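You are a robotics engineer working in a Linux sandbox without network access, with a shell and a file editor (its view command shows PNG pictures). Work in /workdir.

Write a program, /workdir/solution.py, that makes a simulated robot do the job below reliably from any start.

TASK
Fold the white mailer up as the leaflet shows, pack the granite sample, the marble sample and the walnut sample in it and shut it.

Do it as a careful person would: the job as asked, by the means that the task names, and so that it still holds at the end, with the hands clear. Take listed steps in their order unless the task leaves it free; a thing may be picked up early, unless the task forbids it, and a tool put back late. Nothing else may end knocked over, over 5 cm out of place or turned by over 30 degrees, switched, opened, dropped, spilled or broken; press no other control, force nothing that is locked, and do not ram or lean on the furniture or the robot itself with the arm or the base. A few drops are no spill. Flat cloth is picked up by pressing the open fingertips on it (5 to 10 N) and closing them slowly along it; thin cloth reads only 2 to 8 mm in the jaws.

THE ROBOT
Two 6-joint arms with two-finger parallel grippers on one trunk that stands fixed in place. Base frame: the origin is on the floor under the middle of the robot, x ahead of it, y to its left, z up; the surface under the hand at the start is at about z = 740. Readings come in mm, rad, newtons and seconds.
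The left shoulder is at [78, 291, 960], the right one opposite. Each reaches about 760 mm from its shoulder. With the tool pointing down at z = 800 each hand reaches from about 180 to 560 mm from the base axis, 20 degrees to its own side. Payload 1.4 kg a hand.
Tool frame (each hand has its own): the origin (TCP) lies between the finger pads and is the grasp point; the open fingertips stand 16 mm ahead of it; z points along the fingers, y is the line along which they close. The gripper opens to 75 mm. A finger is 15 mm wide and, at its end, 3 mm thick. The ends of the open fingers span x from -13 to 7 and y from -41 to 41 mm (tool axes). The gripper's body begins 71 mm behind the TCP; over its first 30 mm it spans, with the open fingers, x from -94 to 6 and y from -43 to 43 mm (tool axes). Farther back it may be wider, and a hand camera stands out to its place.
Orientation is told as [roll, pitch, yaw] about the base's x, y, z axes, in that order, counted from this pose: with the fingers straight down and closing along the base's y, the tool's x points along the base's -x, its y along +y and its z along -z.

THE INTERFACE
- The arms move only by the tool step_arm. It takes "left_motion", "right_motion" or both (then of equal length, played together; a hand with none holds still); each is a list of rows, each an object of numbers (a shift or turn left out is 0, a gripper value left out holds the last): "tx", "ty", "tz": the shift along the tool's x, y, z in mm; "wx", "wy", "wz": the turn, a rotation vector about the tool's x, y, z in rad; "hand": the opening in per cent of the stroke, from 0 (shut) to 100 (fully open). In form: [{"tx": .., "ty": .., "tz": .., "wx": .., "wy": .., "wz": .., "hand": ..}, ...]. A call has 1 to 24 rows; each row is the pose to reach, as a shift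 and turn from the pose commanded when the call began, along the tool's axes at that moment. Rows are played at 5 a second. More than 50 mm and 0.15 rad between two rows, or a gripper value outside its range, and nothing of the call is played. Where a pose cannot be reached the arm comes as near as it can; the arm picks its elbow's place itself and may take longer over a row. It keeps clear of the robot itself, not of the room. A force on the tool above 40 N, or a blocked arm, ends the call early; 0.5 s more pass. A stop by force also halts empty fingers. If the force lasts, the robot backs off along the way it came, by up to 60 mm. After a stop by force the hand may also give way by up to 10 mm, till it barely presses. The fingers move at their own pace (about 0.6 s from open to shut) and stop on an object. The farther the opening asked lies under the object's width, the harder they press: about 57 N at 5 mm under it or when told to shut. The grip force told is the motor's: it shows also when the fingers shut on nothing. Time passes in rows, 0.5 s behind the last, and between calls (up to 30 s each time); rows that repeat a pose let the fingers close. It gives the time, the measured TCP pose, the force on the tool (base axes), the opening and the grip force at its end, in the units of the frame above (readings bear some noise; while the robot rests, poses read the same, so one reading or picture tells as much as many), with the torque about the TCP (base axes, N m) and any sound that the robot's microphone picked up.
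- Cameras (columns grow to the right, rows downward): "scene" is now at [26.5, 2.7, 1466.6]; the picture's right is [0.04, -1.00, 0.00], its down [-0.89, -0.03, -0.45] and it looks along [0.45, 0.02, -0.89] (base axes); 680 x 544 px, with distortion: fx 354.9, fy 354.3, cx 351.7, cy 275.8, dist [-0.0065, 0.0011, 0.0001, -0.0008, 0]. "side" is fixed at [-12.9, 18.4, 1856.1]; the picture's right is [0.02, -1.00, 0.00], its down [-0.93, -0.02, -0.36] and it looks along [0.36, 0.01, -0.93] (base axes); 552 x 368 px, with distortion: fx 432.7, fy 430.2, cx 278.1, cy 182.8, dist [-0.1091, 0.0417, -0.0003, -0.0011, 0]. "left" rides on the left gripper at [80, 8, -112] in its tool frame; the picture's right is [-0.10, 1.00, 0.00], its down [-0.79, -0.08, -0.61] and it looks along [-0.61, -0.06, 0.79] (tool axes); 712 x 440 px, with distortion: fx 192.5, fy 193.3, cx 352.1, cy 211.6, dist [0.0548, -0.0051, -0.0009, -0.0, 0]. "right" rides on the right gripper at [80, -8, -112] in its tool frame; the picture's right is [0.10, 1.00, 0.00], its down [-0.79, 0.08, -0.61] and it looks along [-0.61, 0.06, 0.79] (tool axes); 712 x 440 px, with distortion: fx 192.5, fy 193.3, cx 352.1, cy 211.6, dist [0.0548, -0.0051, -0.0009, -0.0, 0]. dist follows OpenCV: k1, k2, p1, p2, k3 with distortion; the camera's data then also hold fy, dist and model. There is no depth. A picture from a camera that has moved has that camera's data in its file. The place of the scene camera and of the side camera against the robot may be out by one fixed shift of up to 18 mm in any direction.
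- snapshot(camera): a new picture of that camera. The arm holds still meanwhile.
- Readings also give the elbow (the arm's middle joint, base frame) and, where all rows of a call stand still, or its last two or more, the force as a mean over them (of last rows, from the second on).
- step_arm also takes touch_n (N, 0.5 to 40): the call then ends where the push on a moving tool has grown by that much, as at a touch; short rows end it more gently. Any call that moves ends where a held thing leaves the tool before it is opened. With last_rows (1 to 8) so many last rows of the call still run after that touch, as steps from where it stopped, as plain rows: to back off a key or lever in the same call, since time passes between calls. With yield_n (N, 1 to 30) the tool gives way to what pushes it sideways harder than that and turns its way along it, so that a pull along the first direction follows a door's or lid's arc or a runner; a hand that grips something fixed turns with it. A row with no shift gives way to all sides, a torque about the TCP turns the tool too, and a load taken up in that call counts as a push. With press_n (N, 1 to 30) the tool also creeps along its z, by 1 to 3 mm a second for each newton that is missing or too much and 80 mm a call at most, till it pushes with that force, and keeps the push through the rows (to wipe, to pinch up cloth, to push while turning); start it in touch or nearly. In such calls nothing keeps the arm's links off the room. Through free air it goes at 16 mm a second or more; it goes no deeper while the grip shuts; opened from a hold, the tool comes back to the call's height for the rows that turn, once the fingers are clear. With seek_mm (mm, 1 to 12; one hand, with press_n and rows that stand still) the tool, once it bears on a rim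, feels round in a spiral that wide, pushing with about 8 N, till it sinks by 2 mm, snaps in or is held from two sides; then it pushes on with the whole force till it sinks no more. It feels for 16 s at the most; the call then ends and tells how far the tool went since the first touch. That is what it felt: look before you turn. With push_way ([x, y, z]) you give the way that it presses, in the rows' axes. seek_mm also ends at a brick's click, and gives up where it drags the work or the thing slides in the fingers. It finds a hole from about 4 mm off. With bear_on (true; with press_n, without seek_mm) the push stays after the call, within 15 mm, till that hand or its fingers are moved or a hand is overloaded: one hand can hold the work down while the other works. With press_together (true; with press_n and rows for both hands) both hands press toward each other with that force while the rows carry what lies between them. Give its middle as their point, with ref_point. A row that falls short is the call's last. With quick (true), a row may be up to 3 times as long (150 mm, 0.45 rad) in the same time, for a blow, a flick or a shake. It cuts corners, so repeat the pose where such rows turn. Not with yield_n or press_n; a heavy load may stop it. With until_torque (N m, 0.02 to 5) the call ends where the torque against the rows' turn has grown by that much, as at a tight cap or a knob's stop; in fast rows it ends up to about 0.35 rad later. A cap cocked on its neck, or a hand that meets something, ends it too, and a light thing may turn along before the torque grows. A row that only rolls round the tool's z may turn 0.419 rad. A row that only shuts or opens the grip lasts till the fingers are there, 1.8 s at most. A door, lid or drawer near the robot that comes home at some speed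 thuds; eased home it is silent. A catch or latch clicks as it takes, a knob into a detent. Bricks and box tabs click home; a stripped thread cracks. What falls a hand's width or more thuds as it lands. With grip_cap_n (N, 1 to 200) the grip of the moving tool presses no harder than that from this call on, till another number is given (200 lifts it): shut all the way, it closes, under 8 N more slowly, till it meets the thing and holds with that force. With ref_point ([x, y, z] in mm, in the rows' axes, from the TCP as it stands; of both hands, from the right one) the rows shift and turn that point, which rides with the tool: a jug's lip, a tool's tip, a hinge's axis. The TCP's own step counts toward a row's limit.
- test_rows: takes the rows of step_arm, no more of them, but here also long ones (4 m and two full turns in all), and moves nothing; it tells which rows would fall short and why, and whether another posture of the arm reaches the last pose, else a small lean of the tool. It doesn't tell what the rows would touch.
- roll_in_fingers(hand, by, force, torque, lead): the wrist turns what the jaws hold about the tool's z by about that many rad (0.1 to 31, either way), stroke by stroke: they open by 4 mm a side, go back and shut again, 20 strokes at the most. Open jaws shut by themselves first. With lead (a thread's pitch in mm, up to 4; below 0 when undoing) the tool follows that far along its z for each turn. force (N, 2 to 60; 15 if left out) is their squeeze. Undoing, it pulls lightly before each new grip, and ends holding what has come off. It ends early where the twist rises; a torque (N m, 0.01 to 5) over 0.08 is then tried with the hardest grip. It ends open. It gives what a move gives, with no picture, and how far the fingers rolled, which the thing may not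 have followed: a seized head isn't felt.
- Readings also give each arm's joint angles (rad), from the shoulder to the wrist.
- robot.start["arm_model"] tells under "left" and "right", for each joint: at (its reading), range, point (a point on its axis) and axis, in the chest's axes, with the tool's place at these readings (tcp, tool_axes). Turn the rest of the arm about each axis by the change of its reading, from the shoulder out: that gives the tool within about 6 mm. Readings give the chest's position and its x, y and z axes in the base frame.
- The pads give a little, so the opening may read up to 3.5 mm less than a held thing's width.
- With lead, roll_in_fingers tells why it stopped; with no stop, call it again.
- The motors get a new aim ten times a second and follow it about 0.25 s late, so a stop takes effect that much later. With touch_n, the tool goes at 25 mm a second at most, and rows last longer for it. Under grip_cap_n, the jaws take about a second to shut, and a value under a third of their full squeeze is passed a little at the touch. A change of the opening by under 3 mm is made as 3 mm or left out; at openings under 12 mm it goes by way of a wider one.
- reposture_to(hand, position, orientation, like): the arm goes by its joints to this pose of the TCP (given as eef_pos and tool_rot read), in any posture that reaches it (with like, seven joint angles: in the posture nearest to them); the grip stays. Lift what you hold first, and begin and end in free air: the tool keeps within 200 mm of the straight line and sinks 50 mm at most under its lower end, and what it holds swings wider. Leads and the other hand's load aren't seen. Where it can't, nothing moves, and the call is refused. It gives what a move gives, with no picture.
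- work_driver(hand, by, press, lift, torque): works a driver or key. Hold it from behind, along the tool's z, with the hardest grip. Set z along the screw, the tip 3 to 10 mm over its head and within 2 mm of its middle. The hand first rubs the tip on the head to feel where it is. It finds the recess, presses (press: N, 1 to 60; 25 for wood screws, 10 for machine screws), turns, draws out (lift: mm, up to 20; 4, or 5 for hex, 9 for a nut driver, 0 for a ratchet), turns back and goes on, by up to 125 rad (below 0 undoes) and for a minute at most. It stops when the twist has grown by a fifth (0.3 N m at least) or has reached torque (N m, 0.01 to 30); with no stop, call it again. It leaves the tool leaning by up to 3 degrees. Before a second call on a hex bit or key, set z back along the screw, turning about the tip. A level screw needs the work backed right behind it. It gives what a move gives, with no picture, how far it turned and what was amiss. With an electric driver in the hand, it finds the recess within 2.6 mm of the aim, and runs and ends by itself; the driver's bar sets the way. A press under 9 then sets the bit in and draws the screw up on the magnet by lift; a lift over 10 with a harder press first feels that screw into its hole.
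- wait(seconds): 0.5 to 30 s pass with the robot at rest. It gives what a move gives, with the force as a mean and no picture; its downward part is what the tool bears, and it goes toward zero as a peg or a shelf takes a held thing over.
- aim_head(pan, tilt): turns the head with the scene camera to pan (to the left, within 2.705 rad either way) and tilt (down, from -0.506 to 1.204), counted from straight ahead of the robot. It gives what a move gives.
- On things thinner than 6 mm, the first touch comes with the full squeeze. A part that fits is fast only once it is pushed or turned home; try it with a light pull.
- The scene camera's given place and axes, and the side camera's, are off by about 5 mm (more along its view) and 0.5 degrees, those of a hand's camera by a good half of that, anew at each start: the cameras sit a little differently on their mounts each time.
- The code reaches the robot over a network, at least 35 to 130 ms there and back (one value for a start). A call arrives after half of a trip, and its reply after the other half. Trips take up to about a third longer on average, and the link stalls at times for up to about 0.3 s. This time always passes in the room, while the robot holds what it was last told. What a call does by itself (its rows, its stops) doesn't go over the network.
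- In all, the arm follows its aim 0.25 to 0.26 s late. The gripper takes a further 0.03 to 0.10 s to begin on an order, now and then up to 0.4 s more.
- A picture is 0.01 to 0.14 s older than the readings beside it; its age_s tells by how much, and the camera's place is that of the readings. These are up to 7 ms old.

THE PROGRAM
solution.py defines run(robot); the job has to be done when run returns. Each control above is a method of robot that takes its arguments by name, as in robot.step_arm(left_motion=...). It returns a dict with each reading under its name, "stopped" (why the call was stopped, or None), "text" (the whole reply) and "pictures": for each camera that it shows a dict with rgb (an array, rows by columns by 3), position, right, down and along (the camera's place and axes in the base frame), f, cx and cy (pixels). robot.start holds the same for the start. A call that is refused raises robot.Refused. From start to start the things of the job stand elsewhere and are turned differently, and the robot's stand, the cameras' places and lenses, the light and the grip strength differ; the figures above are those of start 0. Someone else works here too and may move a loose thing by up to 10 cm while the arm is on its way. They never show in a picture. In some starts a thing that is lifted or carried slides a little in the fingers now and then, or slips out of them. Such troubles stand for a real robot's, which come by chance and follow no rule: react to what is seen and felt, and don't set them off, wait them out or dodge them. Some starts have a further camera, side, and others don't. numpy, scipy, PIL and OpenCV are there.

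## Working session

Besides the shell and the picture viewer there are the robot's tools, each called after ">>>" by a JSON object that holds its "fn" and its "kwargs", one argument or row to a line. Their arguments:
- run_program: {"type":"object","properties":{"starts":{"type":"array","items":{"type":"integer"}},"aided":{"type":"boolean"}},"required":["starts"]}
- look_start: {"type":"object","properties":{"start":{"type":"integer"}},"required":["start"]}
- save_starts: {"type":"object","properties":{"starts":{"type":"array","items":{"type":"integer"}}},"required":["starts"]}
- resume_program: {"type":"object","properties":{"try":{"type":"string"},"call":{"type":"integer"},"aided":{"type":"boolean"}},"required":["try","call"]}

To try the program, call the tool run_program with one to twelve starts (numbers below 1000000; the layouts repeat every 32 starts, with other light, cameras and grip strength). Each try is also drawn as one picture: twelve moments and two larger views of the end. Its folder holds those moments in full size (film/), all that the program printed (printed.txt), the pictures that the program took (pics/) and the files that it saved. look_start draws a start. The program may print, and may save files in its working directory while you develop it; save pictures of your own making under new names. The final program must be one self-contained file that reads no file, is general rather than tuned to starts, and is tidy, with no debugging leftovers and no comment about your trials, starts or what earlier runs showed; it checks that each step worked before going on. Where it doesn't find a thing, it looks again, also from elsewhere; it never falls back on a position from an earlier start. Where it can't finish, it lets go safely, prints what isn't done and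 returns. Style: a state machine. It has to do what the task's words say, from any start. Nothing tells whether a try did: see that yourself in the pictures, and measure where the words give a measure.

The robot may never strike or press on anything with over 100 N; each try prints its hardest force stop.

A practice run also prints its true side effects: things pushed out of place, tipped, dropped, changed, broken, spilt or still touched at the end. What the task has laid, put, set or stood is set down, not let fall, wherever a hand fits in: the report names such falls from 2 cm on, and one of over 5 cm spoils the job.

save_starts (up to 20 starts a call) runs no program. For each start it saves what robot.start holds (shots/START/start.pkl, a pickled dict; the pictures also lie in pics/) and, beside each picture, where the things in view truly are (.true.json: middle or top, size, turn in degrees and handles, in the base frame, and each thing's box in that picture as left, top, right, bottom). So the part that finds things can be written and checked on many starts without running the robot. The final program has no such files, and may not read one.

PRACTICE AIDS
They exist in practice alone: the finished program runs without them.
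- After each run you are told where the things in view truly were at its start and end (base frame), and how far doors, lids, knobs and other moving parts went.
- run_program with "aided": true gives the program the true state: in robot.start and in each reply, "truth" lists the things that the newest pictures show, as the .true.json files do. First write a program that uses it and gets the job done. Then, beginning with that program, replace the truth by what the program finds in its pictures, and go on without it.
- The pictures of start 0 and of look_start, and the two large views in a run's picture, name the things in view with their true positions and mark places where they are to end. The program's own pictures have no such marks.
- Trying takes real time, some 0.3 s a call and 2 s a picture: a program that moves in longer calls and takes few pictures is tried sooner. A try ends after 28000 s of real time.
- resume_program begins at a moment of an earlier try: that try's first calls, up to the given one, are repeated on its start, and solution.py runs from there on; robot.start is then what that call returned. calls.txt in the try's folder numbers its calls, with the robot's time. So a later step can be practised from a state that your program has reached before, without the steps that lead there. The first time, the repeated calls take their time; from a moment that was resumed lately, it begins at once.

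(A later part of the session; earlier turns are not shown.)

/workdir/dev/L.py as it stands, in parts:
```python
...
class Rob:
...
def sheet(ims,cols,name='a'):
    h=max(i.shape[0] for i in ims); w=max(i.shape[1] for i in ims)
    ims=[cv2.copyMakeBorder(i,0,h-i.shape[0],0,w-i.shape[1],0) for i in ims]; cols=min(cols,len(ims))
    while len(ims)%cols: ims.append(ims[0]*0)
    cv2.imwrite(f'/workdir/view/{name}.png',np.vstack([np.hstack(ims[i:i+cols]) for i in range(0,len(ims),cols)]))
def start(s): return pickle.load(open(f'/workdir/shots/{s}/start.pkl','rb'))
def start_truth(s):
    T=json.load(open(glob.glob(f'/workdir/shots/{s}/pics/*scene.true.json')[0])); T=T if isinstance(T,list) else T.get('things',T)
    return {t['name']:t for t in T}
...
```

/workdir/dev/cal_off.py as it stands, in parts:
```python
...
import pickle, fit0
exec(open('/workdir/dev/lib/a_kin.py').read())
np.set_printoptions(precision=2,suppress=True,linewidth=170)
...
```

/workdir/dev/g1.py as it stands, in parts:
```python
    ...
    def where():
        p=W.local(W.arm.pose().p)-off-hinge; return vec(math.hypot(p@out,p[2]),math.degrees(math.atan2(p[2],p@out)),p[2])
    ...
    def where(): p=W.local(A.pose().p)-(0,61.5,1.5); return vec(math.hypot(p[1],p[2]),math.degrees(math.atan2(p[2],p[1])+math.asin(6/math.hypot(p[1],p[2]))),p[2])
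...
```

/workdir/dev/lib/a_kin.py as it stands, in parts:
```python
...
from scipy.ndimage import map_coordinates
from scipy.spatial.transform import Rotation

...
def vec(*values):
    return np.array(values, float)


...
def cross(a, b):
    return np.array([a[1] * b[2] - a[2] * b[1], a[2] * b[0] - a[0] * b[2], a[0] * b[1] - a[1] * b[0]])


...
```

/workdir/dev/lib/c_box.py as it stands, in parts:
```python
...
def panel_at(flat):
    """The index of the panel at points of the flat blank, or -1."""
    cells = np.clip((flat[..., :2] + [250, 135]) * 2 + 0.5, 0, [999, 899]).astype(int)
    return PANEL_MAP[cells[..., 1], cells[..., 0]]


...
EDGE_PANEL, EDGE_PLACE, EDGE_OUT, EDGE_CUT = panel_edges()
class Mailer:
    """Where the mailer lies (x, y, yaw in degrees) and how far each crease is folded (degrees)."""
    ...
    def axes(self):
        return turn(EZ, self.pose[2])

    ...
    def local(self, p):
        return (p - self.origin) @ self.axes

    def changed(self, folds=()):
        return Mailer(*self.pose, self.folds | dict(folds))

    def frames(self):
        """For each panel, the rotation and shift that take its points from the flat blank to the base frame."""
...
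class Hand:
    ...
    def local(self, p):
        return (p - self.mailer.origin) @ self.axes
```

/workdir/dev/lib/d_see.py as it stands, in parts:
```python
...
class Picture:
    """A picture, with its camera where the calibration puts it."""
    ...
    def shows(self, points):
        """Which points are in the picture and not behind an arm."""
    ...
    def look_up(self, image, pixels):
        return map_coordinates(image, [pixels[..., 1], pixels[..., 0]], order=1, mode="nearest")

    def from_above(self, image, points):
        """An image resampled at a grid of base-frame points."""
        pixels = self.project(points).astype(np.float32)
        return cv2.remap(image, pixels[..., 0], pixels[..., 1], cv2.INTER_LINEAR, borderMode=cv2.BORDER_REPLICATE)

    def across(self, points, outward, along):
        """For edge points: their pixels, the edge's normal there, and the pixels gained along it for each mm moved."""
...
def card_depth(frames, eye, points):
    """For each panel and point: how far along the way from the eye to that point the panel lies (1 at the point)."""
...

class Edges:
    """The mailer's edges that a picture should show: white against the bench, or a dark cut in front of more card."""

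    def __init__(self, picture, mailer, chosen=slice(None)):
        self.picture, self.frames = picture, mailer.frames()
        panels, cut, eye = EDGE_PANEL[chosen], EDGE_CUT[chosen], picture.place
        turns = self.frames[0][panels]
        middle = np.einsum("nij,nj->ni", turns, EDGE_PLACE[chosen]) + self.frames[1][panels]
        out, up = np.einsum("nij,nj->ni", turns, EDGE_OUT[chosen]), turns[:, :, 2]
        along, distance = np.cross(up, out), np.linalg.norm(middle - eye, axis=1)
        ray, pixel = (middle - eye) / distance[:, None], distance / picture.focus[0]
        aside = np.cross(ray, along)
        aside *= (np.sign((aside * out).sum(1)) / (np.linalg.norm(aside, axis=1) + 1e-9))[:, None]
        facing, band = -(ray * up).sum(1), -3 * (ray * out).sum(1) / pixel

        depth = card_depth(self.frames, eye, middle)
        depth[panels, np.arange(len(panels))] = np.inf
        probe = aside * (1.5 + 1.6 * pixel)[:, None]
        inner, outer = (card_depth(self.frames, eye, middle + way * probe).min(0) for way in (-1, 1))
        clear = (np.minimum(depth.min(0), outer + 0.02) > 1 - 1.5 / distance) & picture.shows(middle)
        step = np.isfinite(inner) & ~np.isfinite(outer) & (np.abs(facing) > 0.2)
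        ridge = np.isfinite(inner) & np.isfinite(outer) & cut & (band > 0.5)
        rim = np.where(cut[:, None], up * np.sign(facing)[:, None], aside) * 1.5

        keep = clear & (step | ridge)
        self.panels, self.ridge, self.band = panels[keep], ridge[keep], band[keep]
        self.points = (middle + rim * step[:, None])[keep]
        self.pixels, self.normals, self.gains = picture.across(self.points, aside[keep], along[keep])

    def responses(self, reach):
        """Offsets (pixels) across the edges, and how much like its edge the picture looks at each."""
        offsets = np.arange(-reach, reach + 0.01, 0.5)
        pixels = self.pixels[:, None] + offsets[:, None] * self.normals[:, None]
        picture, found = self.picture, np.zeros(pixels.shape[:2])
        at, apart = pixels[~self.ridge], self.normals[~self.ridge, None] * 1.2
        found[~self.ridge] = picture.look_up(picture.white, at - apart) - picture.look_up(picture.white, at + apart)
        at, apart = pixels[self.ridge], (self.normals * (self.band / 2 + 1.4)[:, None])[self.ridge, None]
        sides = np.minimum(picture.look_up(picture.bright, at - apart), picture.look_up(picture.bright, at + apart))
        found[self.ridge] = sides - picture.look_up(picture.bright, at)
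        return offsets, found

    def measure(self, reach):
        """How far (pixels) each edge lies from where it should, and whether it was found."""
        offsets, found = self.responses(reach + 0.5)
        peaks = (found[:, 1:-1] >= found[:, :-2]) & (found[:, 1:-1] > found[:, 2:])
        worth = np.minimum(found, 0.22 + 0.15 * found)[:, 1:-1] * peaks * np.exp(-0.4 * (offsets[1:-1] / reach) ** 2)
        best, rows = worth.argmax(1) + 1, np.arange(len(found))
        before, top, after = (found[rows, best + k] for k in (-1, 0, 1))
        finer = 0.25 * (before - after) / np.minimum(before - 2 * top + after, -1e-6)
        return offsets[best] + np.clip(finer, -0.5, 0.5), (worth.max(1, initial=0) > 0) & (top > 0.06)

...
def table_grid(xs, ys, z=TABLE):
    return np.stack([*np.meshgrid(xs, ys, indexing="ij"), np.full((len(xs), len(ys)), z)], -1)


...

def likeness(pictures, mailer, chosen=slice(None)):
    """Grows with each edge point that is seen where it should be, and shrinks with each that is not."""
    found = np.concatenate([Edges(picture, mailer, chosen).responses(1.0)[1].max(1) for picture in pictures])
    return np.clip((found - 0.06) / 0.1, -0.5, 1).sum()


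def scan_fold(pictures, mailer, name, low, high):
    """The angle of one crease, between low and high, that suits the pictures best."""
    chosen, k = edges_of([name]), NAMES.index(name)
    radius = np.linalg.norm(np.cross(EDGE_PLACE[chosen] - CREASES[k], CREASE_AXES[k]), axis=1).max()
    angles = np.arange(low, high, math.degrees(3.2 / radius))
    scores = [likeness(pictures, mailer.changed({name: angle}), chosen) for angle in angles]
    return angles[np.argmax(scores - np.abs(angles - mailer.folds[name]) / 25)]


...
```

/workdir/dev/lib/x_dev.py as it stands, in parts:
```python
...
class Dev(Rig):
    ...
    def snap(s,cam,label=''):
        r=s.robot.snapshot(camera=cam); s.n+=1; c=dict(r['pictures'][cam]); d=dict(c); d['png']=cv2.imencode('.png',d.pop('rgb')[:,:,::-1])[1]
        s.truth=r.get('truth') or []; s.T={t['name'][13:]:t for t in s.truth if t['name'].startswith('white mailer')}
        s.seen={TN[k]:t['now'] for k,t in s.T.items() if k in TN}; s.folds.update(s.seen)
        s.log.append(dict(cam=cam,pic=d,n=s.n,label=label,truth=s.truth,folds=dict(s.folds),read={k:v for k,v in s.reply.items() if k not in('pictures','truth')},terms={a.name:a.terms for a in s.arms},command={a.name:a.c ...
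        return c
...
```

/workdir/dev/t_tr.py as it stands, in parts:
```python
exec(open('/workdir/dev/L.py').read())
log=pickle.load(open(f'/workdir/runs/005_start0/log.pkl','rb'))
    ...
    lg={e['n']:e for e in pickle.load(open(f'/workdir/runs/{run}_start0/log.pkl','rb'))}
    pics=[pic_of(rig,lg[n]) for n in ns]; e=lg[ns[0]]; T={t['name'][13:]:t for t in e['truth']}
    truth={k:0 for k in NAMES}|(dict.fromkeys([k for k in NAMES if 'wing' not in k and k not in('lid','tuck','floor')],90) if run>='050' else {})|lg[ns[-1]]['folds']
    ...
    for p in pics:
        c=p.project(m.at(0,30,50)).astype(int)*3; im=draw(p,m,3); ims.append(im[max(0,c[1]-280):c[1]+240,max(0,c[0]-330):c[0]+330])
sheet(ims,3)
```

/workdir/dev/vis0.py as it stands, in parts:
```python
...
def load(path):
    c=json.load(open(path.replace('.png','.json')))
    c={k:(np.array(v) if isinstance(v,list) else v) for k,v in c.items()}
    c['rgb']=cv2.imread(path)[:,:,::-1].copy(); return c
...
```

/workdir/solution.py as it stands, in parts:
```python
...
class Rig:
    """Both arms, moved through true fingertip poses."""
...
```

View /workdir/view/a.png

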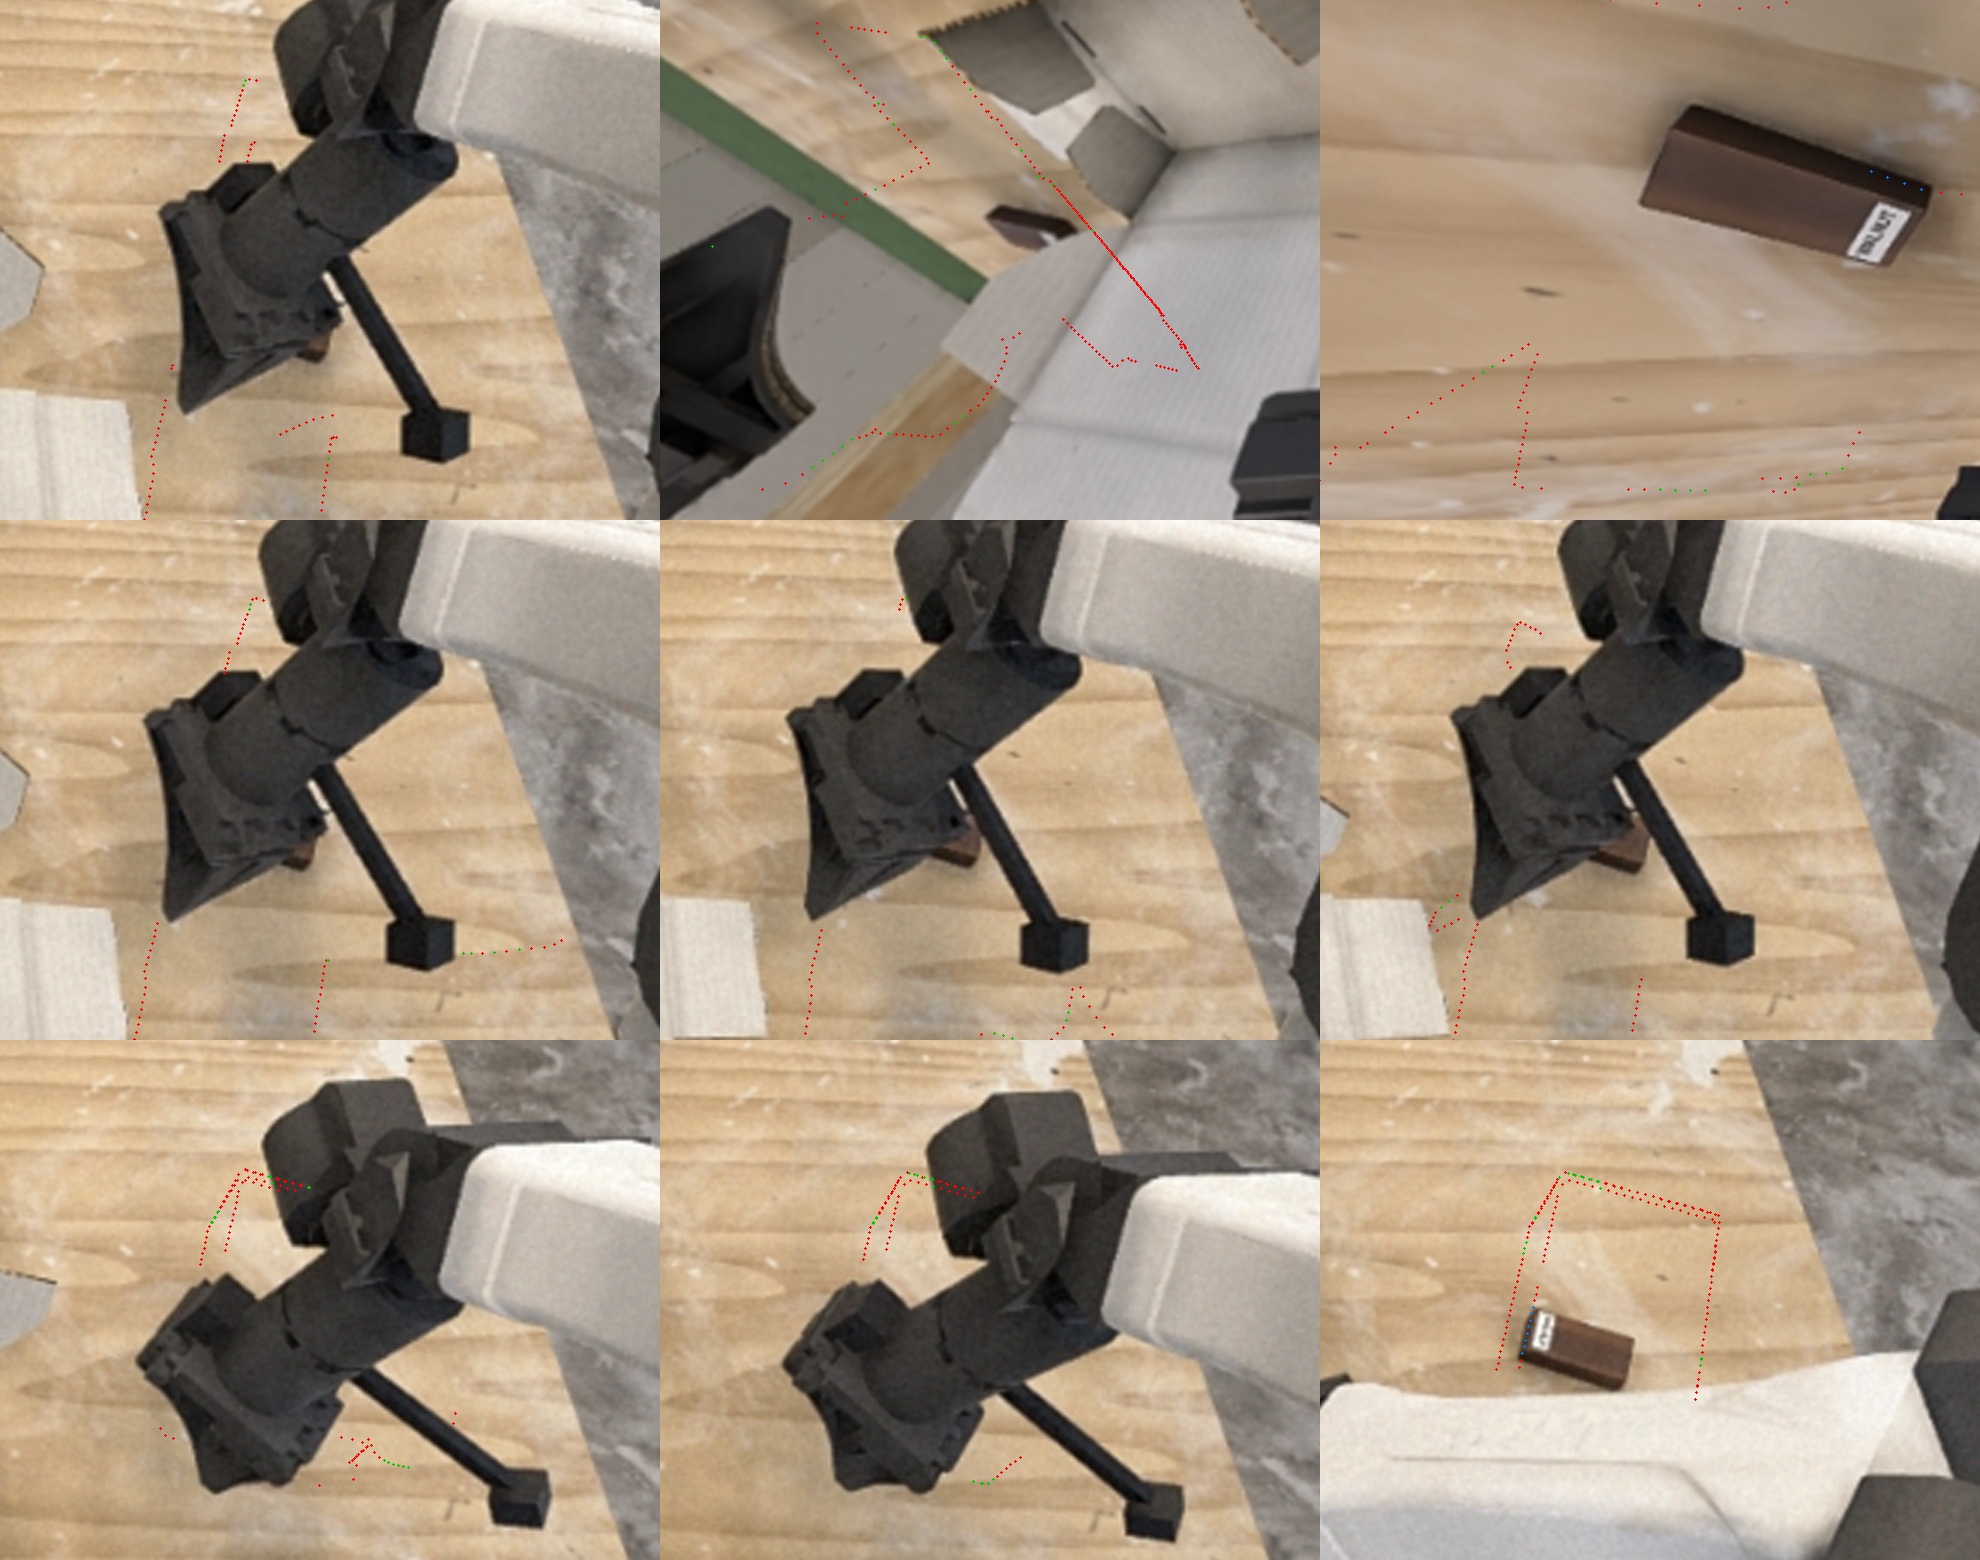

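```bash
cd /workdir; sed -i "s/for t in e\['truth'\]}/for t in e['truth'] if 'mailer' in t['name']}/; s/c=p.project(m.at(0,30,50)).astype(int)\*3; im=draw(p,m,3); ims.append(im\[max(0,c\[1\]-280):c\[1\]+240,max(0,c\[0\]-330):c\[0\]+330\])/c=p.project(m.at(0,30,50)).astype(int)*2; im=draw(p,m,2); ims.append(im[max(0,c[1]-190):c[1]+160,max(0,c[0]-240):c[0]+240])/" dev/t_tr.py; python3 dev/t_tr.py
```

```text
046 (68, 69, 70) 3.9s sup 0.76 [387.58 -23.45 -90.12] [383.0, -22.0, 741.0] -90.0 front 80>114 back 79>79 lfe 93>-4 lbe 85>83 rfe 94>-2 rbe 89>87 rw 37>39
046 (68,) 1.2s sup 0.85 [388.59 -21.78 -90.27] [383.0, -22.0, 741.0] -90.0 front 80>79 back 79>80 tuck 0>2 lfe 93>-6 lbe 85>86 rfe 94>-6 rbe 89>91 rw 37>39
041 (41,) 0.4s sup 0.94 [390.99  -2.58 -89.55] [383.0, -2.0, 741.0] -89.0 front 94>92 lfe -39>-38 rfe -39>-39
041 (106,) 1.3s sup 0.87 [381.14 -12.18 -85.79] [376.0, -12.0, 741.0] -86.0 back 154>91 lid -5>1 lbe -23>-25 rbe -23>-23 rw 29>30
050 (64,) 0.5s sup 0.96 [388.62 -24.21 -90.52] [381.0, -24.0, 741.0] -90.0 ro 90>88 rt 90>27 ri 90>82
051 (60,) 0.5s sup 0.84 [387.6  -24.85 -90.42] [382.0, -24.0, 741.0] -90.0 lid -11>-9 tuck 108>63 lw 92>130 rw 92>130
051 (87,) 0.2s sup 0.87 [384.59 -26.92 -92.37] [377.0, -26.0, 741.0] -93.0 front 89>87 lid 91>44
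```

View /workdir/view/a.png

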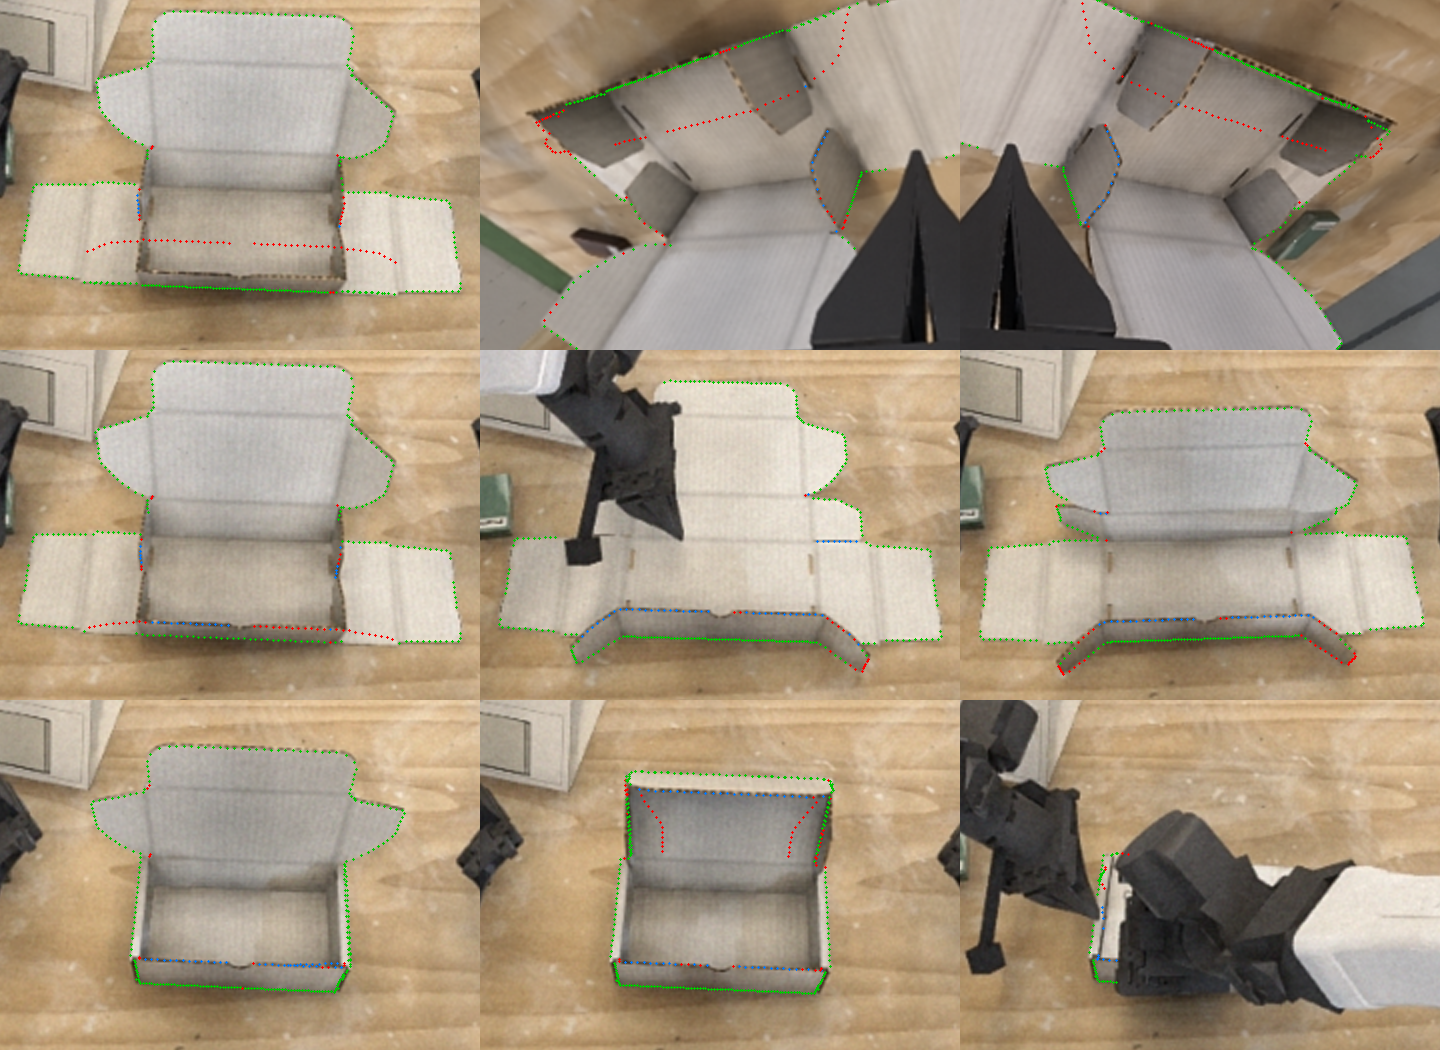

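```bash
cd /workdir; python3 - <<'E'
s=open('dev/lib/d_see.py').read()
a=s.index('class Edges:'); b=s.index('    def measure(self, reach):')
new='''class Edges:
    """The mailer's edges that a picture should show: card against the bench, or against card that lies behind it."""

    def __init__(self, picture, mailer, chosen=slice(None)):
        self.picture, self.frames = picture, mailer.frames()
        panels, cut, eye = EDGE_PANEL[chosen], EDGE_CUT[chosen], picture.place
        turns = self.frames[0][panels]
        middle = np.einsum("nij,nj->ni", turns, EDGE_PLACE[chosen]) + self.frames[1][panels]
        out, up = np.einsum("nij,nj->ni", turns, EDGE_OUT[chosen]), turns[:, :, 2]
        along, distance = np.cross(up, out), np.linalg.norm(middle - eye, axis=1)
        ray, pixel = (middle - eye) / distance[:, None], distance / picture.focus[0]
        aside = np.cross(ray, along)
        aside *= (np.sign((aside * out).sum(1)) / (np.linalg.norm(aside, axis=1) + 1e-9))[:, None]
        facing, band = -(ray * up).sum(1), -3 * (ray * out).sum(1) / pixel

        depth = card_depth(self.frames, eye, middle)
        depth[panels, np.arange(len(panels))] = np.inf
        probe = aside * (1.5 + 1.6 * pixel)[:, None]
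        inner, outer = (card_depth(self.frames, eye, middle + way * probe).min(0) for way in (-1, 1))
        clear = (np.minimum(depth.min(0), outer + 0.02) > 1 - 1.5 / distance) & picture.shows(middle)
        ridge = cut & (band > 0.5) & (np.isfinite(outer) | (np.abs(facing) < 0.2))
        step = ~ridge & np.isfinite(inner) & (np.abs(facing) > 0.2) & (outer > 1 + 12 / distance)
        rim = np.where(cut[:, None], up * np.sign(facing)[:, None], aside) * 1.5

        keep = clear & (step | ridge)
        self.panels, self.ridge, self.band = panels[keep], ridge[keep], band[keep]
        self.on_bench, self.shaded = ~np.isfinite(outer[keep]), np.abs(up[keep, 2]) < 0.8
        self.points = (middle + rim * step[:, None])[keep]
        self.pixels, self.normals, self.gains = picture.across(self.points, aside[keep], along[keep])

    def responses(self, reach):
        """Offsets (pixels) across the edges, and how much like its edge the picture looks at each."""
        offsets = np.arange(-reach, reach + 0.01, 0.5)
        pixels = self.pixels[:, None] + offsets[:, None] * self.normals[:, None]
        apart = (self.normals * np.where(self.ridge, self.band / 2 + 1.4, 1.2)[:, None])[:, None]
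        picture, ways = self.picture, pixels + apart * vec(-1, 0, 1)[:, None, None, None]
        inner, middle, outer = picture.look_up(picture.bright, ways)
        whiter = np.subtract(*picture.look_up(picture.white, ways[::2])) * self.on_bench[:, None]
        contrast = np.abs(inner - outer)
        step = np.maximum(whiter, 0.6 * contrast * (self.shaded | ~self.on_bench)[:, None])
        return offsets, np.where(self.ridge[:, None], (inner + outer) / 2 - middle - 0.3 * contrast, step)

'''
s=s[:a]+new+s[b:]
s=s.replace("likeness(pictures, mailer.changed({name: angle}), chosen) for","likeness(pictures, mailer.changed({name: angle})) for")
s=s.replace("def likeness(pictures, mailer, chosen=slice(None)):","def likeness(pictures, mailer):").replace("Edges(picture, mailer, chosen).responses(1.0)","Edges(picture, mailer).responses(1.0)")
open('dev/lib/d_see.py','w').write(s)
E
python3 dev/t_tr.py
```

```text
046 (68, 69, 70) 12.4s sup 0.90 [387.67 -23.53 -90.27] [383.0, -22.0, 741.0] -90.0 front 80>80 back 79>79 lfe 93>96 lbe 85>86 rfe 94>95 rbe 89>90
046 (68,) 4.0s sup 0.95 [388.45 -21.83 -90.25] [383.0, -22.0, 741.0] -90.0 front 80>79 back 79>80 tuck 0>2 lfe 93>95 lbe 85>86 rfe 94>96 rbe 89>91
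041 (41,) 1.3s sup 0.99 [390.92  -2.7  -89.53] [383.0, -2.0, 741.0] -89.0 front 94>92 lfe -39>-38 rfe -39>-39
041 (106,) 2.7s sup 0.96 [381.12 -11.97 -85.83] [376.0, -12.0, 741.0] -86.0 back 154>91 lid -5>1 lbe -23>-25 rbe -23>-23 rw 29>29
050 (64,) 1.8s sup 0.97 [388.79 -24.37 -90.41] [381.0, -24.0, 741.0] -90.0 ro 90>89 rt 90>93 ri 90>87
051 (60,) 1.9s sup 0.85 [386.6  -24.76 -90.49] [382.0, -24.0, 741.0] -90.0 lid -11>2 tuck 108>32 lw 92>127 rw 92>130
051 (87,) 0.5s sup 0.86 [384.34 -26.97 -92.72] [377.0, -26.0, 741.0] -93.0 front 89>87 back 91>89 lid 91>49
```

View /workdir/view/a.png

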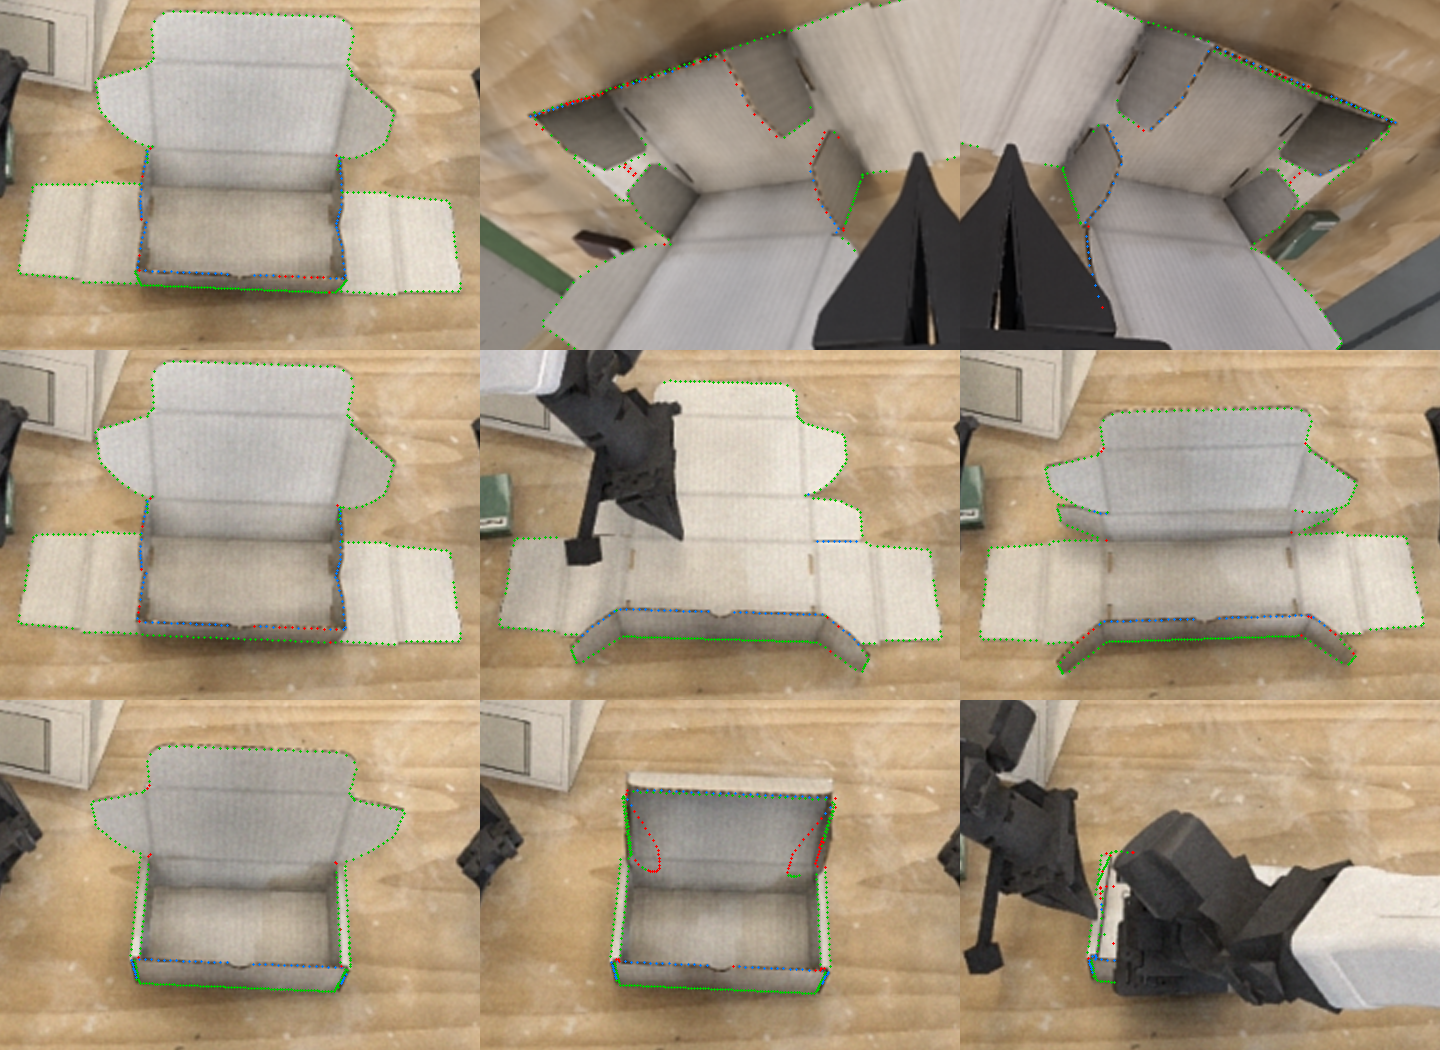

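```bash
cd /workdir; python3 - <<'E'
s=open('dev/lib/d_see.py').read()
a=s.index('def likeness('); b=s.index('def scan_fold(')
new='''def likeness(pictures, mailer):
    """Grows with each stretch of edge that is seen where it should be, and shrinks with each that is not."""
    total = 0.0
    for picture in pictures:
        edges = Edges(picture, mailer)
        crowd = np.maximum(1 - cdist(edges.pixels, edges.pixels, "sqeuclidean") / 12, 0).sum(1)
        total += (np.clip((edges.responses(1.0)[1].max(1) - 0.07) / 0.1, -0.7, 1) / crowd).sum()
    return total


'''
s=s[:a]+new+s[b:]
open('dev/lib/d_see.py','w').write(s)
s=open('dev/lib/a_kin.py').read()
s=s.replace("from scipy.spatial.transform","from scipy.spatial.distance import cdist\nfrom scipy.spatial.transform")
open('dev/lib/a_kin.py','w').write(s)
E
sed -i "s/e=lg\[ns\[0\]\];/e=lg[ns[0]]; e['folds'].update({'tuck':62,'lid':-8} if ns==(60,) else {});/" dev/t_tr.py; python3 dev/t_tr.py
```

```text
046 (68, 69, 70) 14.3s sup 0.90 [387.72 -23.56 -90.26] [383.0, -22.0, 741.0] -90.0 front 80>80 back 79>79 lfe 93>96 lbe 85>82 rfe 94>95 rbe 89>90
046 (68,) 4.6s sup 0.95 [388.47 -21.83 -90.26] [383.0, -22.0, 741.0] -90.0 front 80>79 back 79>79 tuck 0>2 lfe 93>95 lbe 85>86 rfe 94>96 rbe 89>91
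041 (41,) 1.3s sup 0.99 [390.92  -2.65 -89.55] [383.0, -2.0, 741.0] -89.0 front 94>92 lfe -39>-38 rfe -39>-39
041 (106,) 4.1s sup 0.96 [381.11 -11.98 -85.84] [376.0, -12.0, 741.0] -86.0 back 154>91 lid -5>1 lbe -23>-25 rbe -23>-23 rw 29>29
050 (64,) 2.1s sup 0.97 [388.79 -24.36 -90.41] [381.0, -24.0, 741.0] -90.0 ro 90>89 rt 90>93 ri 90>98
051 (60,) 2.0s sup 0.97 [386.83 -24.85 -90.47] [382.0, -24.0, 741.0] -90.0 lid -8>-11 tuck 62>63 lw 92>93 rw 92>94
051 (87,) 0.5s sup 0.91 [384.43 -26.78 -92.62] [377.0, -26.0, 741.0] -93.0 lid 91>65
```

```bash
cd /workdir; cat > dev/t_st.py <<'E'
exec(open('/workdir/dev/L.py').read())
import os
def truth(s):
    T=start_truth(s)
    for f in glob.glob(f'/workdir/shots/{s}/pics/*.true.json'):
        t=json.load(open(f)); t=t if isinstance(t,list) else t.get('things',t)
        for x in t: T.setdefault(x['name'],x)
    return T
def scene(s):
    st=start(s); rig=Rig(Rob(st)); p=Picture(st['pictures']['scene'],rig); T=truth(s); c=T['white mailer']
    m=Mailer(*c['centre'][:2],c['yaw']); fit([p],m.changed(),[],[1e-3]*3,vec(15,15,15,.01,.01,.01),(12,8,5,3,2,2)); return rig,p,m,T
E
cat > /tmp/t.py <<'E'
exec(open('/workdir/dev/t_st.py').read())
ims=[]
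for s in range(22):
    rig,p,m,T=scene(s); logs=np.log(p.rgb.astype(np.float32)+8)
    g=table_grid(np.arange(330,650,5.),np.arange(-450,450,5.)); ok=p.shows(g); pan=panel_at(m.local(g)); L=p.from_above(logs,g)
    wood=np.median(L[ok&(pan<0)],0); card=np.median(L[ok&(pan>=0)],0); out=f'{s} wood {np.exp(wood).round()} card-wood {card-wood}'
    row=[]
    for k in('granite','marble','walnut'):
        t=T[k+' sample']; q=Mailer(*t['centre'][:2],t['yaw']); pts=table_grid(np.arange(-16,17,4.),np.arange(-32,33,4.),18)@q.axes.T+q.origin
        if p.shows(pts).all(): out+=f' {k[0]} {np.median(p.from_above(logs,pts),(0,1))-wood}'
        row.append(p.from_above(p.rgb,table_grid(t['centre'][0]+np.arange(70,-70,-1.5),t['centre'][1]+np.arange(70,-70,-1.5),749))[:,:,::-1])
    print(out); ims.append(np.hstack(row))
sheet(ims,4)
E
python3 /tmp/t.py
```

```text
0 wood [183. 158. 124.] card-wood [0.2  0.3  0.47] g [-0.48 -0.41 -0.24] w [-0.54 -0.66 -0.59]
1 wood [206. 172. 128.] card-wood [0.15 0.26 0.44] g [-0.42 -0.32 -0.16] w [-0.64 -0.77 -0.75]
2 wood [192. 161. 118.] card-wood [0.22 0.33 0.52] g [-0.23 -0.14  0.06]
3 wood [204. 168. 124.] card-wood [0.14 0.25 0.43] w [-0.95 -1.04 -0.97]
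4 wood [177. 155. 125.] card-wood [0.17 0.27 0.46] g [-0.28 -0.18  0.02] m [-0.6  -0.29 -0.19] w [-0.72 -0.78 -0.64]
5 wood [169. 148. 115.] card-wood [0.24 0.34 0.54] m [-0.58 -0.27 -0.17]
6 wood [143. 121.  88.] card-wood [0.14 0.24 0.44]
7 wood [175. 155. 123.] card-wood [0.22 0.32 0.49] w [-0.59 -0.72 -0.75]
8 wood [151. 126.  93.] card-wood [0.22 0.33 0.53]
9 wood [180. 166. 136.] card-wood [0.12 0.23 0.41] g [-0.24 -0.13  0.06] m [-0.52 -0.22 -0.14]
10 wood [161. 132.  99.] card-wood [0.24 0.33 0.5 ] m [-0.65 -0.37 -0.3 ]
11 wood [178. 148. 110.] card-wood [0.16 0.27 0.47] m [-0.72 -0.43 -0.36] w [-0.48 -0.58 -0.52]
12 wood [208. 181. 148.] card-wood [0.19 0.29 0.46]
13 wood [156. 143. 114.] card-wood [0.16 0.27 0.45] w [-0.57 -0.67 -0.61]
14 wood [200. 169. 132.] card-wood [0.23 0.33 0.51] g [-0.51 -0.41 -0.24]
15 wood [200. 167. 132.] card-wood [0.14 0.24 0.41] g [-0.35 -0.26 -0.09]
16 wood [154. 126.  95.] card-wood [0.22 0.34 0.54] g [-0.28 -0.2  -0.03] m [-0.59 -0.27 -0.16]
17 wood [221. 185. 138.] card-wood [0.16 0.3  0.51]
18 wood [159. 132.  96.] card-wood [0.22 0.34 0.54]
19 wood [173. 147. 114.] card-wood [0.26 0.37 0.54] g [-0.72 -0.62 -0.44] m [-0.47 -0.16 -0.09]
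20 wood [162. 131. 101.] card-wood [0.21 0.33 0.53]
21 wood [222. 187. 137.] card-wood [0.16 0.29 0.49] g [-0.45 -0.37 -0.2 ]
```

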